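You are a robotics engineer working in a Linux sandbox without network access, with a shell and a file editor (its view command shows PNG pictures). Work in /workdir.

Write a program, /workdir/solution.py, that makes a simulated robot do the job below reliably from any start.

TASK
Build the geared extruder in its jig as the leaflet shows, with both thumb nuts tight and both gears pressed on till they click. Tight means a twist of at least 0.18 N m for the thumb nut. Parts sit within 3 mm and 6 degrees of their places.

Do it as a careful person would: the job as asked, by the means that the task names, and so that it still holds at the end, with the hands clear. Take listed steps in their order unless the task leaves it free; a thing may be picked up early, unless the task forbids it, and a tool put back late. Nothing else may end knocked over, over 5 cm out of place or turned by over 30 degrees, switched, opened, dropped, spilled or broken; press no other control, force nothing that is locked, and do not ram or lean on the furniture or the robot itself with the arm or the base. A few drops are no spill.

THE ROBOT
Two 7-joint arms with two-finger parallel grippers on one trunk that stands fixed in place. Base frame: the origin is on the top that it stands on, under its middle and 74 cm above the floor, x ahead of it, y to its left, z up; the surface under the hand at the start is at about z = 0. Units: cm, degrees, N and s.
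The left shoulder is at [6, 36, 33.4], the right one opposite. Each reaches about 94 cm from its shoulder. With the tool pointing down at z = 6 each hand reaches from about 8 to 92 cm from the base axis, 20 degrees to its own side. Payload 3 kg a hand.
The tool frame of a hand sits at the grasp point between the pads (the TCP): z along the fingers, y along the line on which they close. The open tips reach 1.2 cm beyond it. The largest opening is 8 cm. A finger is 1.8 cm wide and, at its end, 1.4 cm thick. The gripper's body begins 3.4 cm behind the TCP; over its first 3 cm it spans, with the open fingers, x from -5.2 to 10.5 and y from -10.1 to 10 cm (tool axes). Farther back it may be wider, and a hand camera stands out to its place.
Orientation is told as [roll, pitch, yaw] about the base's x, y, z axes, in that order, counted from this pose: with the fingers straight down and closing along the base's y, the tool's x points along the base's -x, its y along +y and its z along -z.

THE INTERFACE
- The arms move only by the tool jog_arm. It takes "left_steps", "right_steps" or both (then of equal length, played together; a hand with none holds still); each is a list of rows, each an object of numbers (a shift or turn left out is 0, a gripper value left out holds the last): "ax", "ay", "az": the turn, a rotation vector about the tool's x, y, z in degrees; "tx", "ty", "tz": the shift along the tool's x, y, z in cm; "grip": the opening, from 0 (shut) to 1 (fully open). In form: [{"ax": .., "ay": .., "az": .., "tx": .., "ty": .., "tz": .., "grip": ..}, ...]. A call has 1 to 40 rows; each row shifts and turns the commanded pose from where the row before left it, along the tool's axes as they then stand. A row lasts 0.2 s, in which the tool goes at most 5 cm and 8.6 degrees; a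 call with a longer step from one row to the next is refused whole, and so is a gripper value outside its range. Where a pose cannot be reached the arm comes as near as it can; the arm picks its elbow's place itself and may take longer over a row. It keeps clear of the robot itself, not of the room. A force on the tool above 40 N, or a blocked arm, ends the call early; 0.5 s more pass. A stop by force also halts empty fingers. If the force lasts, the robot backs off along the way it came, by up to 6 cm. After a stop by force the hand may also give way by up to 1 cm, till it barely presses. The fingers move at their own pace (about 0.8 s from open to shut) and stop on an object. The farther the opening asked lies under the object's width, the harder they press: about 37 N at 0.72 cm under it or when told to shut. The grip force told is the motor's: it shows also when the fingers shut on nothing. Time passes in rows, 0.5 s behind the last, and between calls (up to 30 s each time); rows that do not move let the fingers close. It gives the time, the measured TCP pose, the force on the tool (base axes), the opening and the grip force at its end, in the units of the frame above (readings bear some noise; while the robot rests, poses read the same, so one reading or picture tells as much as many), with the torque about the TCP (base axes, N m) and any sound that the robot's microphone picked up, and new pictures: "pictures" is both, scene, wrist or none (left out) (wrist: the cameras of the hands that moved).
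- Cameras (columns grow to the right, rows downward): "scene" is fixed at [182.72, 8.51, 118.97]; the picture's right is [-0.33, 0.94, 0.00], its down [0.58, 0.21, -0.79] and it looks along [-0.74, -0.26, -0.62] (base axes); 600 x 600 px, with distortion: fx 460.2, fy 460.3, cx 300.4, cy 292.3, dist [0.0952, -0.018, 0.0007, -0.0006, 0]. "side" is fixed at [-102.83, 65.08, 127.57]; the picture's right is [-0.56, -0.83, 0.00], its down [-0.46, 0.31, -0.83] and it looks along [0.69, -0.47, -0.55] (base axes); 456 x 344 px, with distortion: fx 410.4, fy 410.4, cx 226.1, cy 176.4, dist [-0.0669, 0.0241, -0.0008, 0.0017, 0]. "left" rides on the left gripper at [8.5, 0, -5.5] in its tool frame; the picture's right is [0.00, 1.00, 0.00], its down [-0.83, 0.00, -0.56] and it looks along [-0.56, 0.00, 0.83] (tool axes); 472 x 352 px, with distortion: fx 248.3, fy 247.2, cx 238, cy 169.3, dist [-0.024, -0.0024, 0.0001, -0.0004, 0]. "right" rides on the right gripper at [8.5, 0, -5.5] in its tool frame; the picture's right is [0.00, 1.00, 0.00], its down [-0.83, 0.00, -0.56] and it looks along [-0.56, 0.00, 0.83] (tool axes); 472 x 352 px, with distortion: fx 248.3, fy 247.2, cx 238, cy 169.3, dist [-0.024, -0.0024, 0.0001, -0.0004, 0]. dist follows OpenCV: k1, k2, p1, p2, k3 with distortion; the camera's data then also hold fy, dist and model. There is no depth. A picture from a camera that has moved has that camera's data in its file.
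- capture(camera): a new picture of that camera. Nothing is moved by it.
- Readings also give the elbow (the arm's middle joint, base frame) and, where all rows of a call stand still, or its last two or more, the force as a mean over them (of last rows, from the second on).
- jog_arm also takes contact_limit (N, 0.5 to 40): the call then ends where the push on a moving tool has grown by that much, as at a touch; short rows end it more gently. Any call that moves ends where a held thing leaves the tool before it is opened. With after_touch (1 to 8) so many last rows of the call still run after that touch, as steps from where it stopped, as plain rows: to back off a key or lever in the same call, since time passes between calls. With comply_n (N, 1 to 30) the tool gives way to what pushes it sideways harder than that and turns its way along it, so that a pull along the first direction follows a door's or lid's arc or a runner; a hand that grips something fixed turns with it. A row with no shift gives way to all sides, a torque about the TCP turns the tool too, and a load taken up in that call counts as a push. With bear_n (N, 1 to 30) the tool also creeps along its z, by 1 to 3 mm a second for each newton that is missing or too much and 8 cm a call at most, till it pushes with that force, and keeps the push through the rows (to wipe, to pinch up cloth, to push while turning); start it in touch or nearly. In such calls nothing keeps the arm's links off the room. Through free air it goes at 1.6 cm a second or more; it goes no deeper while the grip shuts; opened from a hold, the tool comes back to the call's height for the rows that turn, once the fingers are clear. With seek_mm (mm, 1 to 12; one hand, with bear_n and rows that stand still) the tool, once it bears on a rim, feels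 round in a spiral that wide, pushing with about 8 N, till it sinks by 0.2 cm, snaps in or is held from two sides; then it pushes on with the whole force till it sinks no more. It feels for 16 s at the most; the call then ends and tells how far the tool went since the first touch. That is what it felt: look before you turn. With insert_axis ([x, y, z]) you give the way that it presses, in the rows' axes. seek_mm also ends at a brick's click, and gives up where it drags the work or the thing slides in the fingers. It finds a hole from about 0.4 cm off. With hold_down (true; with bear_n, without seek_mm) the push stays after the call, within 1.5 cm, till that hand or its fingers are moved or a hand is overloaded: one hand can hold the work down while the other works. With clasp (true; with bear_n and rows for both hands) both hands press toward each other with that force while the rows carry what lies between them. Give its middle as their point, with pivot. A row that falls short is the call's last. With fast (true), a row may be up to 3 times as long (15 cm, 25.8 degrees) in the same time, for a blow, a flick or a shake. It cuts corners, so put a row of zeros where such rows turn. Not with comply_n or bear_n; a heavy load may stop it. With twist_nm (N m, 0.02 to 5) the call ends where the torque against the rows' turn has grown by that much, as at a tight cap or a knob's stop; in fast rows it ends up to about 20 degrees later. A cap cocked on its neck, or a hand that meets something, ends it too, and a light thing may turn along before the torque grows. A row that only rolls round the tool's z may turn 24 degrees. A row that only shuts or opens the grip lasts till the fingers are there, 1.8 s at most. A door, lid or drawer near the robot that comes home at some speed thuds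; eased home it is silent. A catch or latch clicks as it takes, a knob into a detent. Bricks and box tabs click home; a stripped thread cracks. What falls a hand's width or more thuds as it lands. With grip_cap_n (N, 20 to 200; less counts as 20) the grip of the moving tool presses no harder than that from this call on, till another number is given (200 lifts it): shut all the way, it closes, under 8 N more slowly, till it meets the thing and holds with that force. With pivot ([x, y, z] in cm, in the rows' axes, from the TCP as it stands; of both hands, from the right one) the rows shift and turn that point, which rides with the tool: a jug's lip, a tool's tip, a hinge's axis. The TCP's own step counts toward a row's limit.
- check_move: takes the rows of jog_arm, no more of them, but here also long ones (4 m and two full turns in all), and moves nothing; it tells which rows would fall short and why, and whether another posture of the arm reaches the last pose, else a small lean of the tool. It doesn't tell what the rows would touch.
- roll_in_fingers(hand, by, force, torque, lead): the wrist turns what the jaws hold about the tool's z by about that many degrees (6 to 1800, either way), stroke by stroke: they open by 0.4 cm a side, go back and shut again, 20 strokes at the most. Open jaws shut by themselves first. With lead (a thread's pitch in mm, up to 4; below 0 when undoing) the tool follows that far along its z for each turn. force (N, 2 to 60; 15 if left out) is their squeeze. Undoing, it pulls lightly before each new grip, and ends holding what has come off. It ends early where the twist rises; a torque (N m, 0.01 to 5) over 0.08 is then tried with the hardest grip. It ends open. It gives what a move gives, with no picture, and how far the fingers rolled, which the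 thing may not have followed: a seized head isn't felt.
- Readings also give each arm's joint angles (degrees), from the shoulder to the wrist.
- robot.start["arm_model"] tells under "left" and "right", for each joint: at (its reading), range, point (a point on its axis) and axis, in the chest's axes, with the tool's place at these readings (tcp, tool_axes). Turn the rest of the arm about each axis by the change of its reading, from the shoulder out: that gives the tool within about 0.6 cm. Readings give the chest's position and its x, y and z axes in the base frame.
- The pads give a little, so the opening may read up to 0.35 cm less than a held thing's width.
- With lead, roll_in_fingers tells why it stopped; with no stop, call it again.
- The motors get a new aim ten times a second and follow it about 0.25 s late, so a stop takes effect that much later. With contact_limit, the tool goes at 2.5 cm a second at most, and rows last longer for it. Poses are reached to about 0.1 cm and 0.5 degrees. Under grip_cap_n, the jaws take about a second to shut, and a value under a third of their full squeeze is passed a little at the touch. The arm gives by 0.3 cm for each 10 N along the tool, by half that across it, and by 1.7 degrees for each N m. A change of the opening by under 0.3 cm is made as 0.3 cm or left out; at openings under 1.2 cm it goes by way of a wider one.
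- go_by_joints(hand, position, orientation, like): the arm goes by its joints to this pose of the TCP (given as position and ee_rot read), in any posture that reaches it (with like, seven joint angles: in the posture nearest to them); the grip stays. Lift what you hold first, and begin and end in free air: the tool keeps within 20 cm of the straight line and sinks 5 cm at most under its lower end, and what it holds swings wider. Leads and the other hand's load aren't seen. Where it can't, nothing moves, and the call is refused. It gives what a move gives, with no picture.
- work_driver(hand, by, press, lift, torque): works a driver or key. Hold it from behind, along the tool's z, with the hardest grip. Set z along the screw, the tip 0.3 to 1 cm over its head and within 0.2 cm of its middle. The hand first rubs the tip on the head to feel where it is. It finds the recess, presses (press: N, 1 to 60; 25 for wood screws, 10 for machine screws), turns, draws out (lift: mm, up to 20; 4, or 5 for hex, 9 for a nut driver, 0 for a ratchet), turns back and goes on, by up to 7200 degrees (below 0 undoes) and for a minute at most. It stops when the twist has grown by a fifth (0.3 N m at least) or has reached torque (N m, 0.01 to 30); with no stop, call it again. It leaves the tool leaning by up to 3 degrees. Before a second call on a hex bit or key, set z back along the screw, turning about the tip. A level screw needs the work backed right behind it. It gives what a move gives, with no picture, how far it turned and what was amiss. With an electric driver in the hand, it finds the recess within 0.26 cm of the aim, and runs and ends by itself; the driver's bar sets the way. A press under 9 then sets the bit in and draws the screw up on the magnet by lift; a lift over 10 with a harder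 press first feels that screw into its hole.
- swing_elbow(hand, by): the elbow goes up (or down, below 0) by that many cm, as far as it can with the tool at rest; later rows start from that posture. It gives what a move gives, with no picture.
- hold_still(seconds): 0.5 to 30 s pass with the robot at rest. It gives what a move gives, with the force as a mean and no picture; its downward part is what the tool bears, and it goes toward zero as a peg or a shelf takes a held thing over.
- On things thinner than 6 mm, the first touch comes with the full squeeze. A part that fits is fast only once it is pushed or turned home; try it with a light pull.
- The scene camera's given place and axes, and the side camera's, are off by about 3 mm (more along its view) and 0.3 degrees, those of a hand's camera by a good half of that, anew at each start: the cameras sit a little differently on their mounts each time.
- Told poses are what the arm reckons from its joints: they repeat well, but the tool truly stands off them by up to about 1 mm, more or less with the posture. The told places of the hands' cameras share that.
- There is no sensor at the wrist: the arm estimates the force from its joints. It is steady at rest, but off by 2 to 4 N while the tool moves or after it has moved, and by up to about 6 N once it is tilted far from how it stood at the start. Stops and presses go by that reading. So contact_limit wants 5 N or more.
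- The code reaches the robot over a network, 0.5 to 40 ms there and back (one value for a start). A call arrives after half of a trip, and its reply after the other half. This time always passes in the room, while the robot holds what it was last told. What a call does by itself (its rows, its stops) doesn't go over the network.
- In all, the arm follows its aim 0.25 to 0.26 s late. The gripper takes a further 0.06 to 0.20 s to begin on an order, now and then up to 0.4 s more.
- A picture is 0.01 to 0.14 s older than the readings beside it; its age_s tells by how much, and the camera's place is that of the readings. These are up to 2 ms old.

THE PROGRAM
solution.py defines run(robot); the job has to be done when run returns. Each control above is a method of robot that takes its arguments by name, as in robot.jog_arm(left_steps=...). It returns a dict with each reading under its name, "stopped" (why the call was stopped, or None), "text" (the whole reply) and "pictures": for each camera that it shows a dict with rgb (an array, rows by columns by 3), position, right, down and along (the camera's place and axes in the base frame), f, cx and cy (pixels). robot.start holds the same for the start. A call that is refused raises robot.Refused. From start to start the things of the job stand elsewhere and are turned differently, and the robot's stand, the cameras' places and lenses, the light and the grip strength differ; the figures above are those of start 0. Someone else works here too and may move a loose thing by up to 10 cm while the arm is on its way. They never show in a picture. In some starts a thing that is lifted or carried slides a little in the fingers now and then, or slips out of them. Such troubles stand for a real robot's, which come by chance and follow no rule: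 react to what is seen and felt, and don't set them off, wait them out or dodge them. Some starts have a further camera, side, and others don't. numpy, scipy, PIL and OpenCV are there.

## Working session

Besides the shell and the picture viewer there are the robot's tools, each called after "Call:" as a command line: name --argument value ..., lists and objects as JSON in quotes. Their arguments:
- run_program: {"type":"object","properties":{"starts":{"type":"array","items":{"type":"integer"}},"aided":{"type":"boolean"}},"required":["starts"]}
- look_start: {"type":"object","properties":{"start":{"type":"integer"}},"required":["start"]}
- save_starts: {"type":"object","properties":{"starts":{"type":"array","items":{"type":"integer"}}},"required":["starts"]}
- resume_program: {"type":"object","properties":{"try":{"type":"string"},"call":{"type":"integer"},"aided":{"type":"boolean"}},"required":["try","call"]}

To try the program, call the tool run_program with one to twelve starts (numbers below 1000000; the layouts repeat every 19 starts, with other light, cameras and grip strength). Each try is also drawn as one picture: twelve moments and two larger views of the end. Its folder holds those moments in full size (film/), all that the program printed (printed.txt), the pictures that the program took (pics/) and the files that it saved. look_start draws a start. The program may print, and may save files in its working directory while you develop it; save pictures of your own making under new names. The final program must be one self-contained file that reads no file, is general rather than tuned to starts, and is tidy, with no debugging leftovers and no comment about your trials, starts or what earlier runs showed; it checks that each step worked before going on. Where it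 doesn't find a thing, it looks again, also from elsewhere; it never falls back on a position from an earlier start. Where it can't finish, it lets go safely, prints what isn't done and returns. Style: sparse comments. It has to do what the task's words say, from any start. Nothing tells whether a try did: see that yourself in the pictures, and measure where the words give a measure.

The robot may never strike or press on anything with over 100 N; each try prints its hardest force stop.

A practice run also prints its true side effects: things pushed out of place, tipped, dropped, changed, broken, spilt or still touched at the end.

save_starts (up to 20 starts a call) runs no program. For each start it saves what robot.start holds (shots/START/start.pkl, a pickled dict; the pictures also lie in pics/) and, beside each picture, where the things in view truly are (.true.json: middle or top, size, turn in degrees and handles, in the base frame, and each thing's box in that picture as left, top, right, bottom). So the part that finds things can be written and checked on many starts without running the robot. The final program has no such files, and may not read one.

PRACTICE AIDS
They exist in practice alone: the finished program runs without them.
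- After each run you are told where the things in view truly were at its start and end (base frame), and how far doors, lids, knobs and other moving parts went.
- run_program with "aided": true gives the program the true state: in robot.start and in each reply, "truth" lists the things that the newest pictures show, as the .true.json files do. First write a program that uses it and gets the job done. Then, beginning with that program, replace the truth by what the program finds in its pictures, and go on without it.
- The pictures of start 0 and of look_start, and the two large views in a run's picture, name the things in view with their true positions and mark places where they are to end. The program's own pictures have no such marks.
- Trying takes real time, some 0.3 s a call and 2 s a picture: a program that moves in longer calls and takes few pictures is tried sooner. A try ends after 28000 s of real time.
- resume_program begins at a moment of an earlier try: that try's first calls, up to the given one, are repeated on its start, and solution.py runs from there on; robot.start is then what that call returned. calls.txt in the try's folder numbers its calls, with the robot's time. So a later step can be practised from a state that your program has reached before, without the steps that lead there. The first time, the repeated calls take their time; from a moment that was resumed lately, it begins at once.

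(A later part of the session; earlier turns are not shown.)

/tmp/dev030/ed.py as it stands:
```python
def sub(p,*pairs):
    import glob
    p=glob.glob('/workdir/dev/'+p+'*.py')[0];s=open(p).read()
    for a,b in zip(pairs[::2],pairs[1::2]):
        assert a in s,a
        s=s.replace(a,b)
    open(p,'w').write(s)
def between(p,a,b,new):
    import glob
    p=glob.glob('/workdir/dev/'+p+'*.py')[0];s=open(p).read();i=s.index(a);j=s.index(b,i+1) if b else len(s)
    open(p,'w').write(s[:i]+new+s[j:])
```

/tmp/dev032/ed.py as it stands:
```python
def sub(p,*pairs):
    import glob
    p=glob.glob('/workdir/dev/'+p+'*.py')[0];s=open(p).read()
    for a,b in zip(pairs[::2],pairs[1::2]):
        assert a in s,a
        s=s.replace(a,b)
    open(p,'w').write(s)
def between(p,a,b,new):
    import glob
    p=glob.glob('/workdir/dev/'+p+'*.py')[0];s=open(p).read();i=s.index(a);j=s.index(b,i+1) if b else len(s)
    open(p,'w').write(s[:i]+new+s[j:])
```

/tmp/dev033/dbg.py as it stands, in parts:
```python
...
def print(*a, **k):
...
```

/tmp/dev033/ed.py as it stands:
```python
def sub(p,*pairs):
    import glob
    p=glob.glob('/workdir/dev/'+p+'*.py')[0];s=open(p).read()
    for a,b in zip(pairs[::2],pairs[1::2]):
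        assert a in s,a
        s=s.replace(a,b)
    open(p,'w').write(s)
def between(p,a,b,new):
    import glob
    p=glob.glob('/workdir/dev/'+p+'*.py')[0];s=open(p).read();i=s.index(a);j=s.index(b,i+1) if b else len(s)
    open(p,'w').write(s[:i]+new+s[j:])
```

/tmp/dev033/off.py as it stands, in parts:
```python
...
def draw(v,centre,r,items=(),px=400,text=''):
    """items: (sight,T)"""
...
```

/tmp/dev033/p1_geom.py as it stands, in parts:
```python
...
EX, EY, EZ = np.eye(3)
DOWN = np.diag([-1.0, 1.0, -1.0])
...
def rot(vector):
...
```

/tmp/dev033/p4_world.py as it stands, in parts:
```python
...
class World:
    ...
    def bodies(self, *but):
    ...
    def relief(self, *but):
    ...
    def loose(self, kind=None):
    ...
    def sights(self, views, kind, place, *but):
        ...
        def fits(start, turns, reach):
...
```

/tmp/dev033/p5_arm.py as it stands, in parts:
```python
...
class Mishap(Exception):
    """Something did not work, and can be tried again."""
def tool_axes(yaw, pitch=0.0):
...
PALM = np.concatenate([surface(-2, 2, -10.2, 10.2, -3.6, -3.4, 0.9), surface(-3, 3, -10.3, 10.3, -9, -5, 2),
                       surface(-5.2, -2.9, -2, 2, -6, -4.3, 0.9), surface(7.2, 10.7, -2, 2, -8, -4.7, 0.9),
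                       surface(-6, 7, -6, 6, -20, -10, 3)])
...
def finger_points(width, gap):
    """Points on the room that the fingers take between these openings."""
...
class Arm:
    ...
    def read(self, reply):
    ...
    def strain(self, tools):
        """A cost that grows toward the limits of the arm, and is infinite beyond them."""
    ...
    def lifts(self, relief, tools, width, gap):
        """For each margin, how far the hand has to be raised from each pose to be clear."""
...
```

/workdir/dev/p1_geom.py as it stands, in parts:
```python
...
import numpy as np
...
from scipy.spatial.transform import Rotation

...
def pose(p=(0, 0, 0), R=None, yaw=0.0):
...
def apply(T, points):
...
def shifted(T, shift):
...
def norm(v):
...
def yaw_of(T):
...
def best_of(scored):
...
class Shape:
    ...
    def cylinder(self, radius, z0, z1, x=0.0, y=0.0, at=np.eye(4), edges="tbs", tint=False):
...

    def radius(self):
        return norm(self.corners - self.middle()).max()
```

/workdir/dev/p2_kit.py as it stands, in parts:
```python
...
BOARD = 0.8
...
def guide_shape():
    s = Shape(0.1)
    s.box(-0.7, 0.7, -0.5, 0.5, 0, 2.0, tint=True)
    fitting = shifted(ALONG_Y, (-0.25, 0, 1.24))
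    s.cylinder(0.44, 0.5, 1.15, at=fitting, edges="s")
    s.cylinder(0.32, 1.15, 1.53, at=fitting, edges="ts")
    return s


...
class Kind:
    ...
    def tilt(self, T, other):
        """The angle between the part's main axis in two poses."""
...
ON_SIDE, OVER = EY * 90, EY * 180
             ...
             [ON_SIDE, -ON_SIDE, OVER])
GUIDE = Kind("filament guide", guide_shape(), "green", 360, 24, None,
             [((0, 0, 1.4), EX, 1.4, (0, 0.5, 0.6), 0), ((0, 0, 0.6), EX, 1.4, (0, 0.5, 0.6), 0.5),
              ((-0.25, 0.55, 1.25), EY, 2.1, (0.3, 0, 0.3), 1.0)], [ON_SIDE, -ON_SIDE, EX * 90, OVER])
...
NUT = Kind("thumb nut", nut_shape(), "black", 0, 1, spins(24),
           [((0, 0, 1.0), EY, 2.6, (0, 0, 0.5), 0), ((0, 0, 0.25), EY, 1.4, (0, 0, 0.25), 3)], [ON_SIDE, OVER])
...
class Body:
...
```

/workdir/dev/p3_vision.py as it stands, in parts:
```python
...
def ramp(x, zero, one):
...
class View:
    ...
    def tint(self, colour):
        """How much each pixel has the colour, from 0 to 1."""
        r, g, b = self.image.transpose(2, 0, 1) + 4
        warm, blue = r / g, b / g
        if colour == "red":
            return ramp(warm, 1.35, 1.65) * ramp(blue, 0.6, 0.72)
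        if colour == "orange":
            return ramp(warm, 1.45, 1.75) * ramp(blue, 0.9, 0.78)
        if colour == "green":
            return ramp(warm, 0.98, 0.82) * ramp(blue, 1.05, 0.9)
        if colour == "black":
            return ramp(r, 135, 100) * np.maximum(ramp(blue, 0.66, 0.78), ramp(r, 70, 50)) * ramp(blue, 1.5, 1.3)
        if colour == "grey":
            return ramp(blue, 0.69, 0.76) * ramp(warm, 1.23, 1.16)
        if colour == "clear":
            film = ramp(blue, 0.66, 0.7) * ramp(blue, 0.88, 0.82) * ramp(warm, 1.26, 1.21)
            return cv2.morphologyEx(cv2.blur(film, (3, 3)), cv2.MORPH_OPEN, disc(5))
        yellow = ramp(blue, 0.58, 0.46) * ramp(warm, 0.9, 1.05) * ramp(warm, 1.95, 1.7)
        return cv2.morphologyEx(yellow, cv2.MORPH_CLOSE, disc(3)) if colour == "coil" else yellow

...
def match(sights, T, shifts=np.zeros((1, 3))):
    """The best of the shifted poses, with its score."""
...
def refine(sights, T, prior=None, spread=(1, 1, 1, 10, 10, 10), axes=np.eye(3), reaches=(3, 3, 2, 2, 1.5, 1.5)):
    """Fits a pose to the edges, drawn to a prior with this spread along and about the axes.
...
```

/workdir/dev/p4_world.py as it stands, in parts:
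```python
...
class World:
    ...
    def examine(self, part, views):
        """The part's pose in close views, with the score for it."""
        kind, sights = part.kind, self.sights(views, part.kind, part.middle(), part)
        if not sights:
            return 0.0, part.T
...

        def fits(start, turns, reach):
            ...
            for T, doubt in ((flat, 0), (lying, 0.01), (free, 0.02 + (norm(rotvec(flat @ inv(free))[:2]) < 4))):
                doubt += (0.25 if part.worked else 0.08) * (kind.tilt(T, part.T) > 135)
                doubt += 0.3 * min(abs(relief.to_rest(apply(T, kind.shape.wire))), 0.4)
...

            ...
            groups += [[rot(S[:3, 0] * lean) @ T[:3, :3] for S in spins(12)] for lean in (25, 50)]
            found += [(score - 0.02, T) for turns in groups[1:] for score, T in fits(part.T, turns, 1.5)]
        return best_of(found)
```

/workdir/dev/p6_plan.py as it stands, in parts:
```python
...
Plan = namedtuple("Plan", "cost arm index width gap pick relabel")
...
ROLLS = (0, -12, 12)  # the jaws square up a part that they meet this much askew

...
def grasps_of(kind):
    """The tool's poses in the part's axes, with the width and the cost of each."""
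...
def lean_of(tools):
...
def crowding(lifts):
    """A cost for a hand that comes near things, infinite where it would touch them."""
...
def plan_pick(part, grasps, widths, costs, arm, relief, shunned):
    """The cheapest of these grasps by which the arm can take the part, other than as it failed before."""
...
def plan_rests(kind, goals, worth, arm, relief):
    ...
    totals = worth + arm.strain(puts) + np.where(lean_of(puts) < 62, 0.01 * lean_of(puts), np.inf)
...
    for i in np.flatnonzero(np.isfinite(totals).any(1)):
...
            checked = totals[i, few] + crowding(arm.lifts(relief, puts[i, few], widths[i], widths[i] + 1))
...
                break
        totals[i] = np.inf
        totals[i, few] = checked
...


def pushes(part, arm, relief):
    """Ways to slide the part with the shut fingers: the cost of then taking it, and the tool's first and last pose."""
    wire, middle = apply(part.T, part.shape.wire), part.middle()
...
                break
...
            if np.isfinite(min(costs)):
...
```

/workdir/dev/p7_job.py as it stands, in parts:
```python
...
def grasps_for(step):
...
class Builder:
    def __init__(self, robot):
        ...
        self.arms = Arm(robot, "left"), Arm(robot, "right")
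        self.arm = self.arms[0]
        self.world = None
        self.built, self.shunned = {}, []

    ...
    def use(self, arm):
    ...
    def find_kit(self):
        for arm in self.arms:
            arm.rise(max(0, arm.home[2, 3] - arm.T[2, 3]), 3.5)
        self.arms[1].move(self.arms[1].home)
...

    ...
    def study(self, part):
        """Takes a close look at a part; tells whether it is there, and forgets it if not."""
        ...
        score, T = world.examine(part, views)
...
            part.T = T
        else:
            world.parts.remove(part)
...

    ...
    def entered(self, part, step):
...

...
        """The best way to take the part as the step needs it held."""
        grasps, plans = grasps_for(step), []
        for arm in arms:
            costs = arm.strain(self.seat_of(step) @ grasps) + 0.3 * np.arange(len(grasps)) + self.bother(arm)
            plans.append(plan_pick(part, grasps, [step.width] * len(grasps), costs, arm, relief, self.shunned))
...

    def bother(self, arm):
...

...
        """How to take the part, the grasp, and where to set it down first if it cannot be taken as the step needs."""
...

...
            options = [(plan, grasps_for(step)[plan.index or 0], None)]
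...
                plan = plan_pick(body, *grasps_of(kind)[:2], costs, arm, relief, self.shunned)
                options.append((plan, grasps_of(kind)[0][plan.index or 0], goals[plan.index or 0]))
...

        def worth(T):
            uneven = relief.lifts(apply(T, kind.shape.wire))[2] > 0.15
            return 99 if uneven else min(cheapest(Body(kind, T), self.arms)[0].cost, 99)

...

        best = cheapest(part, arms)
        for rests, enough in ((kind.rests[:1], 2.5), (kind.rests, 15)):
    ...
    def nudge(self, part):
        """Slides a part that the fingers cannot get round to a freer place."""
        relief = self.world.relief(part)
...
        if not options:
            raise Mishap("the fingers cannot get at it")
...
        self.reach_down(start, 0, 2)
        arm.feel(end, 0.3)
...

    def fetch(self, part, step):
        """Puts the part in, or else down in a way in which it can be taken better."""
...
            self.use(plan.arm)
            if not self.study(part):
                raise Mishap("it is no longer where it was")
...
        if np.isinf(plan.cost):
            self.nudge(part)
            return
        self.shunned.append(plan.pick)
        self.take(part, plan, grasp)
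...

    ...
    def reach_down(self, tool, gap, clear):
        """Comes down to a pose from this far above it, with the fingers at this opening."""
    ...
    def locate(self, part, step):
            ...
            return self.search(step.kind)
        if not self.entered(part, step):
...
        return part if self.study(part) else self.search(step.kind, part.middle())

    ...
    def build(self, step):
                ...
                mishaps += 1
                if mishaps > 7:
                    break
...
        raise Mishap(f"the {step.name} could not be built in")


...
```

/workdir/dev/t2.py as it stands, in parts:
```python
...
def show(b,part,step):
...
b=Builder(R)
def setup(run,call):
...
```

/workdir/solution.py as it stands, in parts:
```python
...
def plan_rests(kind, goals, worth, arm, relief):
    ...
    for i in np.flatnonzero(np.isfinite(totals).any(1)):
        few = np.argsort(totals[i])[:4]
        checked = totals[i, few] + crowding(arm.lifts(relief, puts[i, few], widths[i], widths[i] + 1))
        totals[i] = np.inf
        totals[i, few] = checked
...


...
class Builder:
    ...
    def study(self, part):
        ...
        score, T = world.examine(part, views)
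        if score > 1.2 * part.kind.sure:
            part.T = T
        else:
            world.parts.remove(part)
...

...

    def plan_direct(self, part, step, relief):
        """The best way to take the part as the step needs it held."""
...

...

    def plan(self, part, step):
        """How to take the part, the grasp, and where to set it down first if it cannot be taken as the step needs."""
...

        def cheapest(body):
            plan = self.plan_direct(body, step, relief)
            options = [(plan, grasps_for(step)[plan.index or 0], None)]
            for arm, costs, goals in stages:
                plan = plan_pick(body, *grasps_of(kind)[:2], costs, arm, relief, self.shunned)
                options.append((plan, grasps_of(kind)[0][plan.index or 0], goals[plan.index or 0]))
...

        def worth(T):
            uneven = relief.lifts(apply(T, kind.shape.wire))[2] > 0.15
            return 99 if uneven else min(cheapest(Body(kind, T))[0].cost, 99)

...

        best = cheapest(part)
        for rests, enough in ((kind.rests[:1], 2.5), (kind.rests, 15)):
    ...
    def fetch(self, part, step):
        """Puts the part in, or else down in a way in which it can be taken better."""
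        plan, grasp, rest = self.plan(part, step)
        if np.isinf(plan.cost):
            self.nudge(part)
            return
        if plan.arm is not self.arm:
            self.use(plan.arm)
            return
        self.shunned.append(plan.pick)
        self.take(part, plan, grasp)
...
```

```bash
cd /workdir && cat > /tmp/e1.py <<'EOF'
exec(open('dev/ed.py').read())
sub('p7','''        if score > 1.2 * part.kind.sure:
            part.T = T
''','''        place = apply(T, part.shape.middle())
        needed = 1.5 if norm(place - part.middle()) > 0.8 else 1.2 if part.seat is None else 0.7
        twin = any(p.kind is part.kind and norm(p.middle() - place) < 0.6 for p in world.bodies(part))
        if score > needed * part.kind.sure and not twin:
            part.T = T
''','''        if not self.entered(part, step):
            self.use(self.plan(part, step)[0].arm or self.arm)
''','''        if not self.entered(part, step):
            part.T = shifted(part.T, EZ * min(0, self.world.relief(part).lifts(apply(part.T, part.shape.wire))[0]))
            self.use(self.plan(part, step, self.arms)[0].arm or self.arm)
''','''        plan, grasp, rest = self.plan(part, step)
        if np.isinf(plan.cost):
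            self.nudge(part)
            return
        if plan.arm is not self.arm:
            self.use(plan.arm)
            return
''','''        plan, grasp, rest = self.plan(part, step, self.arms)
        if plan.arm not in (None, self.arm):
            self.use(plan.arm)
            if not self.study(part):
                raise Mishap("it is no longer where it was")
            plan, grasp, rest = self.plan(part, step, [self.arm])
        if np.isinf(plan.cost):
            self.nudge(part)
            return
''','''    def plan_direct(self, part, step, relief):''','''    def plan_direct(self, part, step, arms, relief):''',
'''        for arm in self.arms:
            costs = arm.strain(self.seat''','''        for arm in arms:
            costs = arm.strain(self.seat''','def plan(self, part, step):','def plan(self, part, step, arms):',
'''        def cheapest(body):
            plan = self.plan_direct(body, step, relief)
            options = [(plan, grasps_for(step)[plan.index or 0], None)]
            for arm, costs, goals in stages:
''','''        def cheapest(body, takers):
            plan = self.plan_direct(body, step, takers, relief)
            options = [(plan, grasps_for(step)[plan.index or 0], None)]
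            for arm, costs, goals in (stage for stage in stages if stage[0] in takers):
''','cheapest(Body(kind, T))','cheapest(Body(kind, T), self.arms)','cheapest(part)','cheapest(part, arms)',
'''                if mishaps > 7:
                    break
''','''                if mishaps > 7:
                    break
                if mishaps % 3 == 0 and part in self.world.loose() and not self.entered(part, step):
                    self.world.parts.remove(part)  # it may have been mistaken
''')
sub('p6','''        few = np.argsort(totals[i])[:4]
        checked = totals[i, few] + crowding(arm.lifts(relief, puts[i, few], widths[i], widths[i] + 1))
''','''        for few in np.split(np.argsort(totals[i])[:16], [4]):
            checked = totals[i, few] + crowding(arm.lifts(relief, puts[i, few], widths[i], widths[i] + 1))
            if np.isfinite(checked).any():
                break
''','''    for i in np.flatnonzero(np.isfinite(totals).any(1)):
''','''    totals[(puts[..., 2, :3] @ PALM_CORNERS.T).min(-1) + puts[..., 2, 3] < BOARD] = np.inf
    for i in np.flatnonzero(np.isfinite(totals).any(1)):
''')
sub('p6','ROLLS = (0','PALM_CORNERS = PALM[ConvexHull(PALM).vertices]\nROLLS = (0')
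sub('p1','from scipy.spatial.transform','from scipy.spatial import ConvexHull\nfrom scipy.spatial.transform')
between('p6','def pushes(',None,'''def pushes(part, arm, relief):
    """Ways to slide the part with the shut fingers: the cost of then taking it, and the tool's first and last pose."""
    wire, middle = apply(part.T, part.shape.wire), part.middle()
    fingers = finger_points(0, 0)
    for bearing in range(0, 360, 30):
        axes, starts = rot(EZ * bearing), []
        along, across, up = ((wire - middle) @ axes).T
        for turn, pitch, aside in product(range(0, 360, 90), (0, -25, 20), (0, -0.9, 0.9)):
            points = fingers @ tool_axes(turn, pitch).T
            low = points[:, 2].min()
            nose = points[points[:, 2] < low + np.ptp(up), 0].max()
            place = along[np.abs(across - aside) < 1.7].min(initial=0) - nose - 0.4, aside, up.min() + 0.2 - low
            starts.append((abs(aside) + abs(pitch) / 50, pose(middle, axes) @ pose(place, tool_axes(turn, pitch))))
        for far in (2.5, 5, 8, 11):
            shifts = np.arange(0, far + 0.6, 0.5)[:, None] * axes[:, 0]
            if relief.lifts(wire + shifts[2:-1, None])[0].max() > 0.3:
                break
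            ways = np.array([[shifted(T, s) for s in shifts] for _, T in starts])
            costs = [extra + np.max(arm.strain(way) + crowding(arm.lifts(relief, way, 0, 0)))
                     for (extra, _), way in zip(starts, ways)]
            if np.isfinite(min(costs)):
                then = plan_pick(Body(part.kind, shifted(part.T, shifts[-2])), *grasps_of(part.kind), arm, relief, [])
                yield (min(then.cost, 30) + 0.5 * min(costs) + 0.05 * far, *ways[np.argmin(costs), [0, -1]])


''')
between('p7','''        arm = self.arm
        options = [push''','        self.reach_down(start, 0, 2)','''        relief = self.world.relief(part)
        options = [(-cost - 3 * self.bother(arm), arm, *way) for arm in self.arms
                   for cost, *way in pushes(part, arm, relief)]
        if not options:
            raise Mishap("the fingers cannot get at it")
        _, arm, start, end = best_of(options)
        self.use(arm)
''')
EOF
python3 /tmp/e1.py; sed -i 's/b.plan(part,STEPS\[step\])/b.plan(part,STEPS[step],b.arms)/' /tmp/t2.py; cp /tmp/t2.py dev/t2.py
cat > /tmp/t3.py <<'EOF'
__name__='x'
exec(open('/tmp/t2.py').read())
for run,call,st in (('033_start1',332,'filament guide'),('033_start3',285,'spring'),('033_start5',136,'idler arm'),('030_start33',299,'cover plate')):
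    e=setup(run,call);t=time.time()
    o=[(*p,a.side) for a in b.arms for p in pushes(e.part,a,b.world.relief(e.part))];print(len(o),'%.1fs'%(time.time()-t))
    for c,s,en,a in sorted(o,key=lambda p:p[0])[:2]: print('%.2f'%c,a,apply(s,EZ*1.2),apply(en,EZ*1.2),'yaw %.0f lean %.0f'%(yaw_of(s[:3,:3]@DOWN),lean_of(s)))
e=setup('033_start8',451)
for b.arm in b.arms: show(b,e.part,'filament guide')
for call in (410,430):
    e=setup('033_start8',call);sg=e.world.sights(e.views,GUIDE,e.part.middle(),e.part)
    Ts=[e.part.T,refine(sg,e.part.T@pose(EZ*2,rot(OVER)))];print([match(sg,T)[0] for T in Ts])
    cv2.imwrite('/tmp/g%d.png'%call,np.hstack([draw(s.view,e.part.middle(),35,[(s,T)],250) for s in sg for T in Ts])[...,::-1])
cv2.imwrite('/tmp/a.jpg',np.vstack([cv2.imread('/tmp/g%d.png'%c) for c in (410,430)]))
EOF
OMP_NUM_THREADS=1 timeout 560 python3 /tmp/t3.py
```

```text
3.2s 0.77 [64.69 17.61  0.71] yaw -9.8 tilt 90.0 [63.79 18.29  0.71] [63.8, 18.2, 0.7] 90
34 11.4s
2.37 left [66.51 17.76  0.21] [61.74 20.51  0.21] yaw -30 lean 0
2.52 left [66.51 17.76  0.21] [59.15 22.01  0.21] yaw -30 lean 0
4.6s 0.59 [54.16  1.33  1.42] yaw 142.4 tilt 15.0 [54.16  1.33  1.42] [54.2, 1.3, 1.4] 101
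16 93.8s
1.31 left [50.82  1.74  1.38] [59.32  1.74  1.38] yaw -90 lean 20
1.41 left [50.82  1.74  1.38] [56.32  1.74  1.38] yaw -90 lean 20
2.8s 0.76 [88.21 11.1   1.55] yaw 167.3 tilt 88.3 [86.99  8.36  1.16] [87.0, 8.4, 1.2] 88
7 6.1s
6.98 left [86.5  14.67  0.42] [86.5  11.67  0.42] yaw 180 lean 20
8.02 left [84.15  2.62  0.42] [85.65  5.22  0.42] yaw 150 lean 20
3.5s 0.43 [48.12 -2.18  0.8 ] yaw 0.1 tilt 0.0 [48.12 -2.18  1.1 ] [48.2, -2.1, 1.1] 0
20 26.1s
2.72 right [57.89 -2.18  1.  ] [49.39 -2.18  1.  ] yaw 90 lean 0
2.91 left [57.89 -1.77  1.29] [49.39 -1.77  1.29] yaw -90 lean 20
7.6s 0.63 [28.17 11.72  1.3 ] yaw -30.9 tilt 90.0 [27.65 10.86  1.81] [27.6, 10.9, 1.9] 90
filament guide [27.65 10.86  1.81] 8.0s ('11.20', 'left', 'w 1.4 lean 45', 'tips', array([0.  , 0.14, 0.69]), '[26.5   3.04  0.93] yaw -90.0 tilt 15.0')
filament guide [27.65 10.86  1.81] 8.5s ('11.97', 'left', 'w 1.4 lean 45', 'tips', array([0.  , 0.14, 0.69]), '[26.5   3.04  0.93] yaw -90.0 tilt 15.0')
8.7s 0.61 [54.15 -4.2   2.72] yaw -38.3 tilt 145.2 [54.25 -4.1   1.61] [54.2, -4.1, 1.5] 36
[np.float64(0.7173395650006272), np.float64(0.7361073172092438)]
3.0s 0.70 [33.21 -6.65  2.86] yaw 68.4 tilt 180.0 [32.77 -6.9   1.86] [32.7, -6.9, 1.8] 0
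[np.float64(0.7216030417556643), np.float64(0.7554295511893284)]
```

View /tmp/a.jpg

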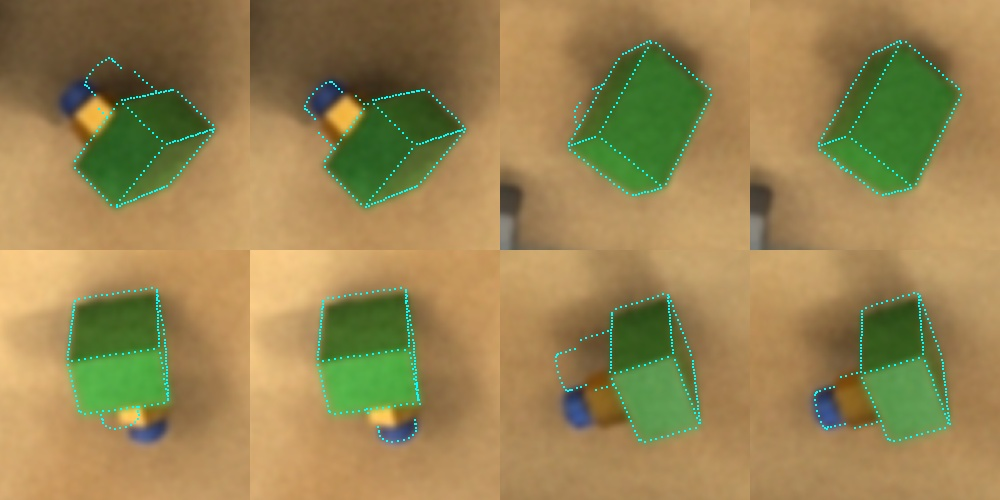

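```bash
cd /workdir && cat > /tmp/e1.py <<'EOF'
exec(open('dev/ed.py').read())
sub('p1','''    def radius(self):''','''    def half_turns(self):
        """The turns that leave the bulk of the shape where it is."""
        bulk = max((corners for _, _, corners in self.solids), key=lambda corners: np.ptp(corners, axis=0).prod())
        return [pose(bulk.mean(0), rot(axis * 180)) @ pose(-bulk.mean(0)) for axis in np.eye(3)]

    def radius(self):''')
sub('p2','s.cylinder(0.32, 1.15, 1.53, at=fitting, edges="ts")','s.cylinder(0.32, 1.15, 1.53, at=fitting, edges="ts", tint=True)')
sub('p3','ramp(warm, 0.98, 0.82) * ramp(blue, 1.05, 0.9)','ramp(warm, 0.98, 0.82) * (ramp(blue, 1.05, 0.9) + ramp(blue, 1.2, 1.4))','if colour == "green":','if colour == "green and blue":')
sub('p2','guide_shape(), "green"','guide_shape(), "green and blue"')
sub('p4','''                doubt += (0.25 if part.worked else 0.08) * (kind.tilt(T, part.T) > 135)''','''                doubt += (0.25 if part.worked else 0.08 if kind is NUT else 0.01) * (kind.tilt(T, part.T) > 135)''',
'''for score, T in fits(part.T, turns, 1.5)]
''','''for score, T in fits(part.T, turns, 1.5)]
        if len(kind.alike) == 1:
            found += [fit for T in best_of(found)[1] @ kind.shape.half_turns() for fit in fits(T, [T[:3, :3]], 0.2)]
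''')
EOF
python3 /tmp/e1.py; sed -i "s/^CUT={/CUT={'033_start0':780,'033_start1':340,'033_start3':290,'033_start6':560,'033_start8':460,'033_start10':315,'032_start42':330,'032_start47':480,/" dev/exall.py; OMP_NUM_THREADS=1 nohup python3 dev/exall.py 033 032 > /tmp/ex.txt 2>&1 &
sleep 570; cat /tmp/ex.txt
```

```text
(no output)
```

```bash
cd /workdir; grep LEAF runs/033_start61/log.txt | cut -c1-130 | awk 'NR%3==0' | head -12; grep -h -B4 "passed its limit" runs/033_start8/log.txt | cut -c1-150; for i in $(seq 56); do pgrep -f exall.py >/dev/null || break; sleep 10; done; cat /tmp/ex.txt
```

```text
[202 488] LEAF [37.61 -30.91 39.9] [81. -17. 4.] [6 64 14 61 -15 56 -119] []
[208 494] LEAF [37.5 -31.01 40.6] [81. -17. 5.] [6 63 14 62 -15 56 -119] []
[225 519] LEAF [37.61 -30.79 39.8] [81. -17. 4.] [6 64 14 61 -15 56 -118] []
[231 525] LEAF [37.5 -30.99 40.5] [81. -17. 5.] [5 63 14 62 -15 56 -118] []
[252 575] LEAF [35.58 -24.02 40.4] [76. -3. 5.] [20 63 10 61 -10 57 -48] []
[259 581] LEAF [35.89 -23.91 38.69] [76. -3. 3.] [20 66 9 59 -10 56 -48] []
[293 649] LEAF [34.29 -22.1 41.9] [71. 4. 8.] [22 61 15 63 -16 58 -42] []
[302 662] LEAF [34.6 -21.61 39.7] [71. 4. 3.] [23 64 13 63 -14 54 -97] []
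[308 667] LEAF [34.51 -21.98 41.01] [71. 4. 5.] [23 62 14 64 -14 56 -98] []
[376 853] LEAF [36.71 -24.9 32.51] [86. 1. 5.] [18 77 10 54 -26 5 -165] []
[383 859] LEAF [36.3 -24.5 29.22] [86. 1. 2.] [18 83 9 48 -25 5 -165] []
[96 249] >> press
[99 260] settle [1 0 3 3]
[99 260] settle
[102 267] {'bear_n': 30} p [46.46 5.89 5.04] F [-8.8 4.8 31.1] Tz -0.05 gap 1.12
[103 268] {'bear_n': 1} STOP:stopped in row 3 (left hand): the force on the tool passed its limit at 40 N (the readings are from after the stop); the 
```

```bash
cd /workdir; cat /tmp/ex.txt | tail -40; ps aux | grep python | head; wc -l dev/p*.py
```

```text
bearing 164 rms [0.04 0.05 0.08] sc 0.66..0.85 t 1.6 worst  | absent [0.09 0.31 0.34 0.29 0.31 0.18 0.3  0.31 0.29 0.26 0.41 0.43 0.44 0.25 0.2  0.23 0.35 0.37 0.24]
cover plate 46 rms [0.05 0.05 0.06] sc 0.36..0.54 t 2.3 worst  | absent [0.19 0.12 0.31 0.3 ]
drive shaft 58 rms [0.05 0.04 0.17] sc 0.39..0.74 t 2.9 worst 032_42:102(0.72) 032_45:132(0.71) 033_17:155(0.71) | absent [0.15 0.13 0.19 0.   0.27]
filament guide 125 rms [0.1  0.08 0.09] sc 0.39..0.78 t 6.4 worst 033_8:410(0.82) 033_0:413(0.64) 033_12:829(0.48) | absent [0.44 0.36 0.13 0.2  0.06 0.04]
idler arm 107 rms [0.06 0.05 0.03] sc 0.64..0.80 t 3.6 worst 033_61:244(0.18) | absent [0.13 0.44 0.14 0.11 0.12 0.46 0.17]
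large gear 59 rms [0.11 0.05 0.07] sc 0.36..0.79 t 3.0 worst 033_17:777(0.62) 033_61:686(0.32) 033_12:792(0.22) | absent [0.22 0.73 0.72]
motor 56 rms [0.05 0.05 0.04] sc 0.48..0.69 t 3.8 worst 033_6:51(0.19) | absent [0.15 0.16 0.13 0.13 0.27 0.15]
small gear 58 rms [0.04 0.05 0.04] sc 0.59..0.76 t 2.7 worst  | absent [0.   0.01 0.13 0.18 0.05]
spring 70 rms [0.08 0.09 0.11] sc 0.23..0.70 t 3.7 worst 033_17:336(0.41) 032_46:212(0.28) 033_1:246(0.26) | absent [0.18 0.07 0.17 0.13 0.  ]
thumb nut 132 rms [0.06 0.05 0.04] sc 0.34..0.84 t 3.5 worst 033_5:557(0.50) | absent [0.14 0.1  0.13 0.09 0.03 0.09 0.12 0.08 0.21]
agent     9763  0.0  0.0   4320  2624 ?        S    08:09   0:00 grep python
  202 dev/p1_geom.py
  235 dev/p2_kit.py
  312 dev/p3_vision.py
  194 dev/p4_world.py
  192 dev/p5_arm.py
  101 dev/p6_plan.py
  592 dev/p7_job.py
 1828 total
```

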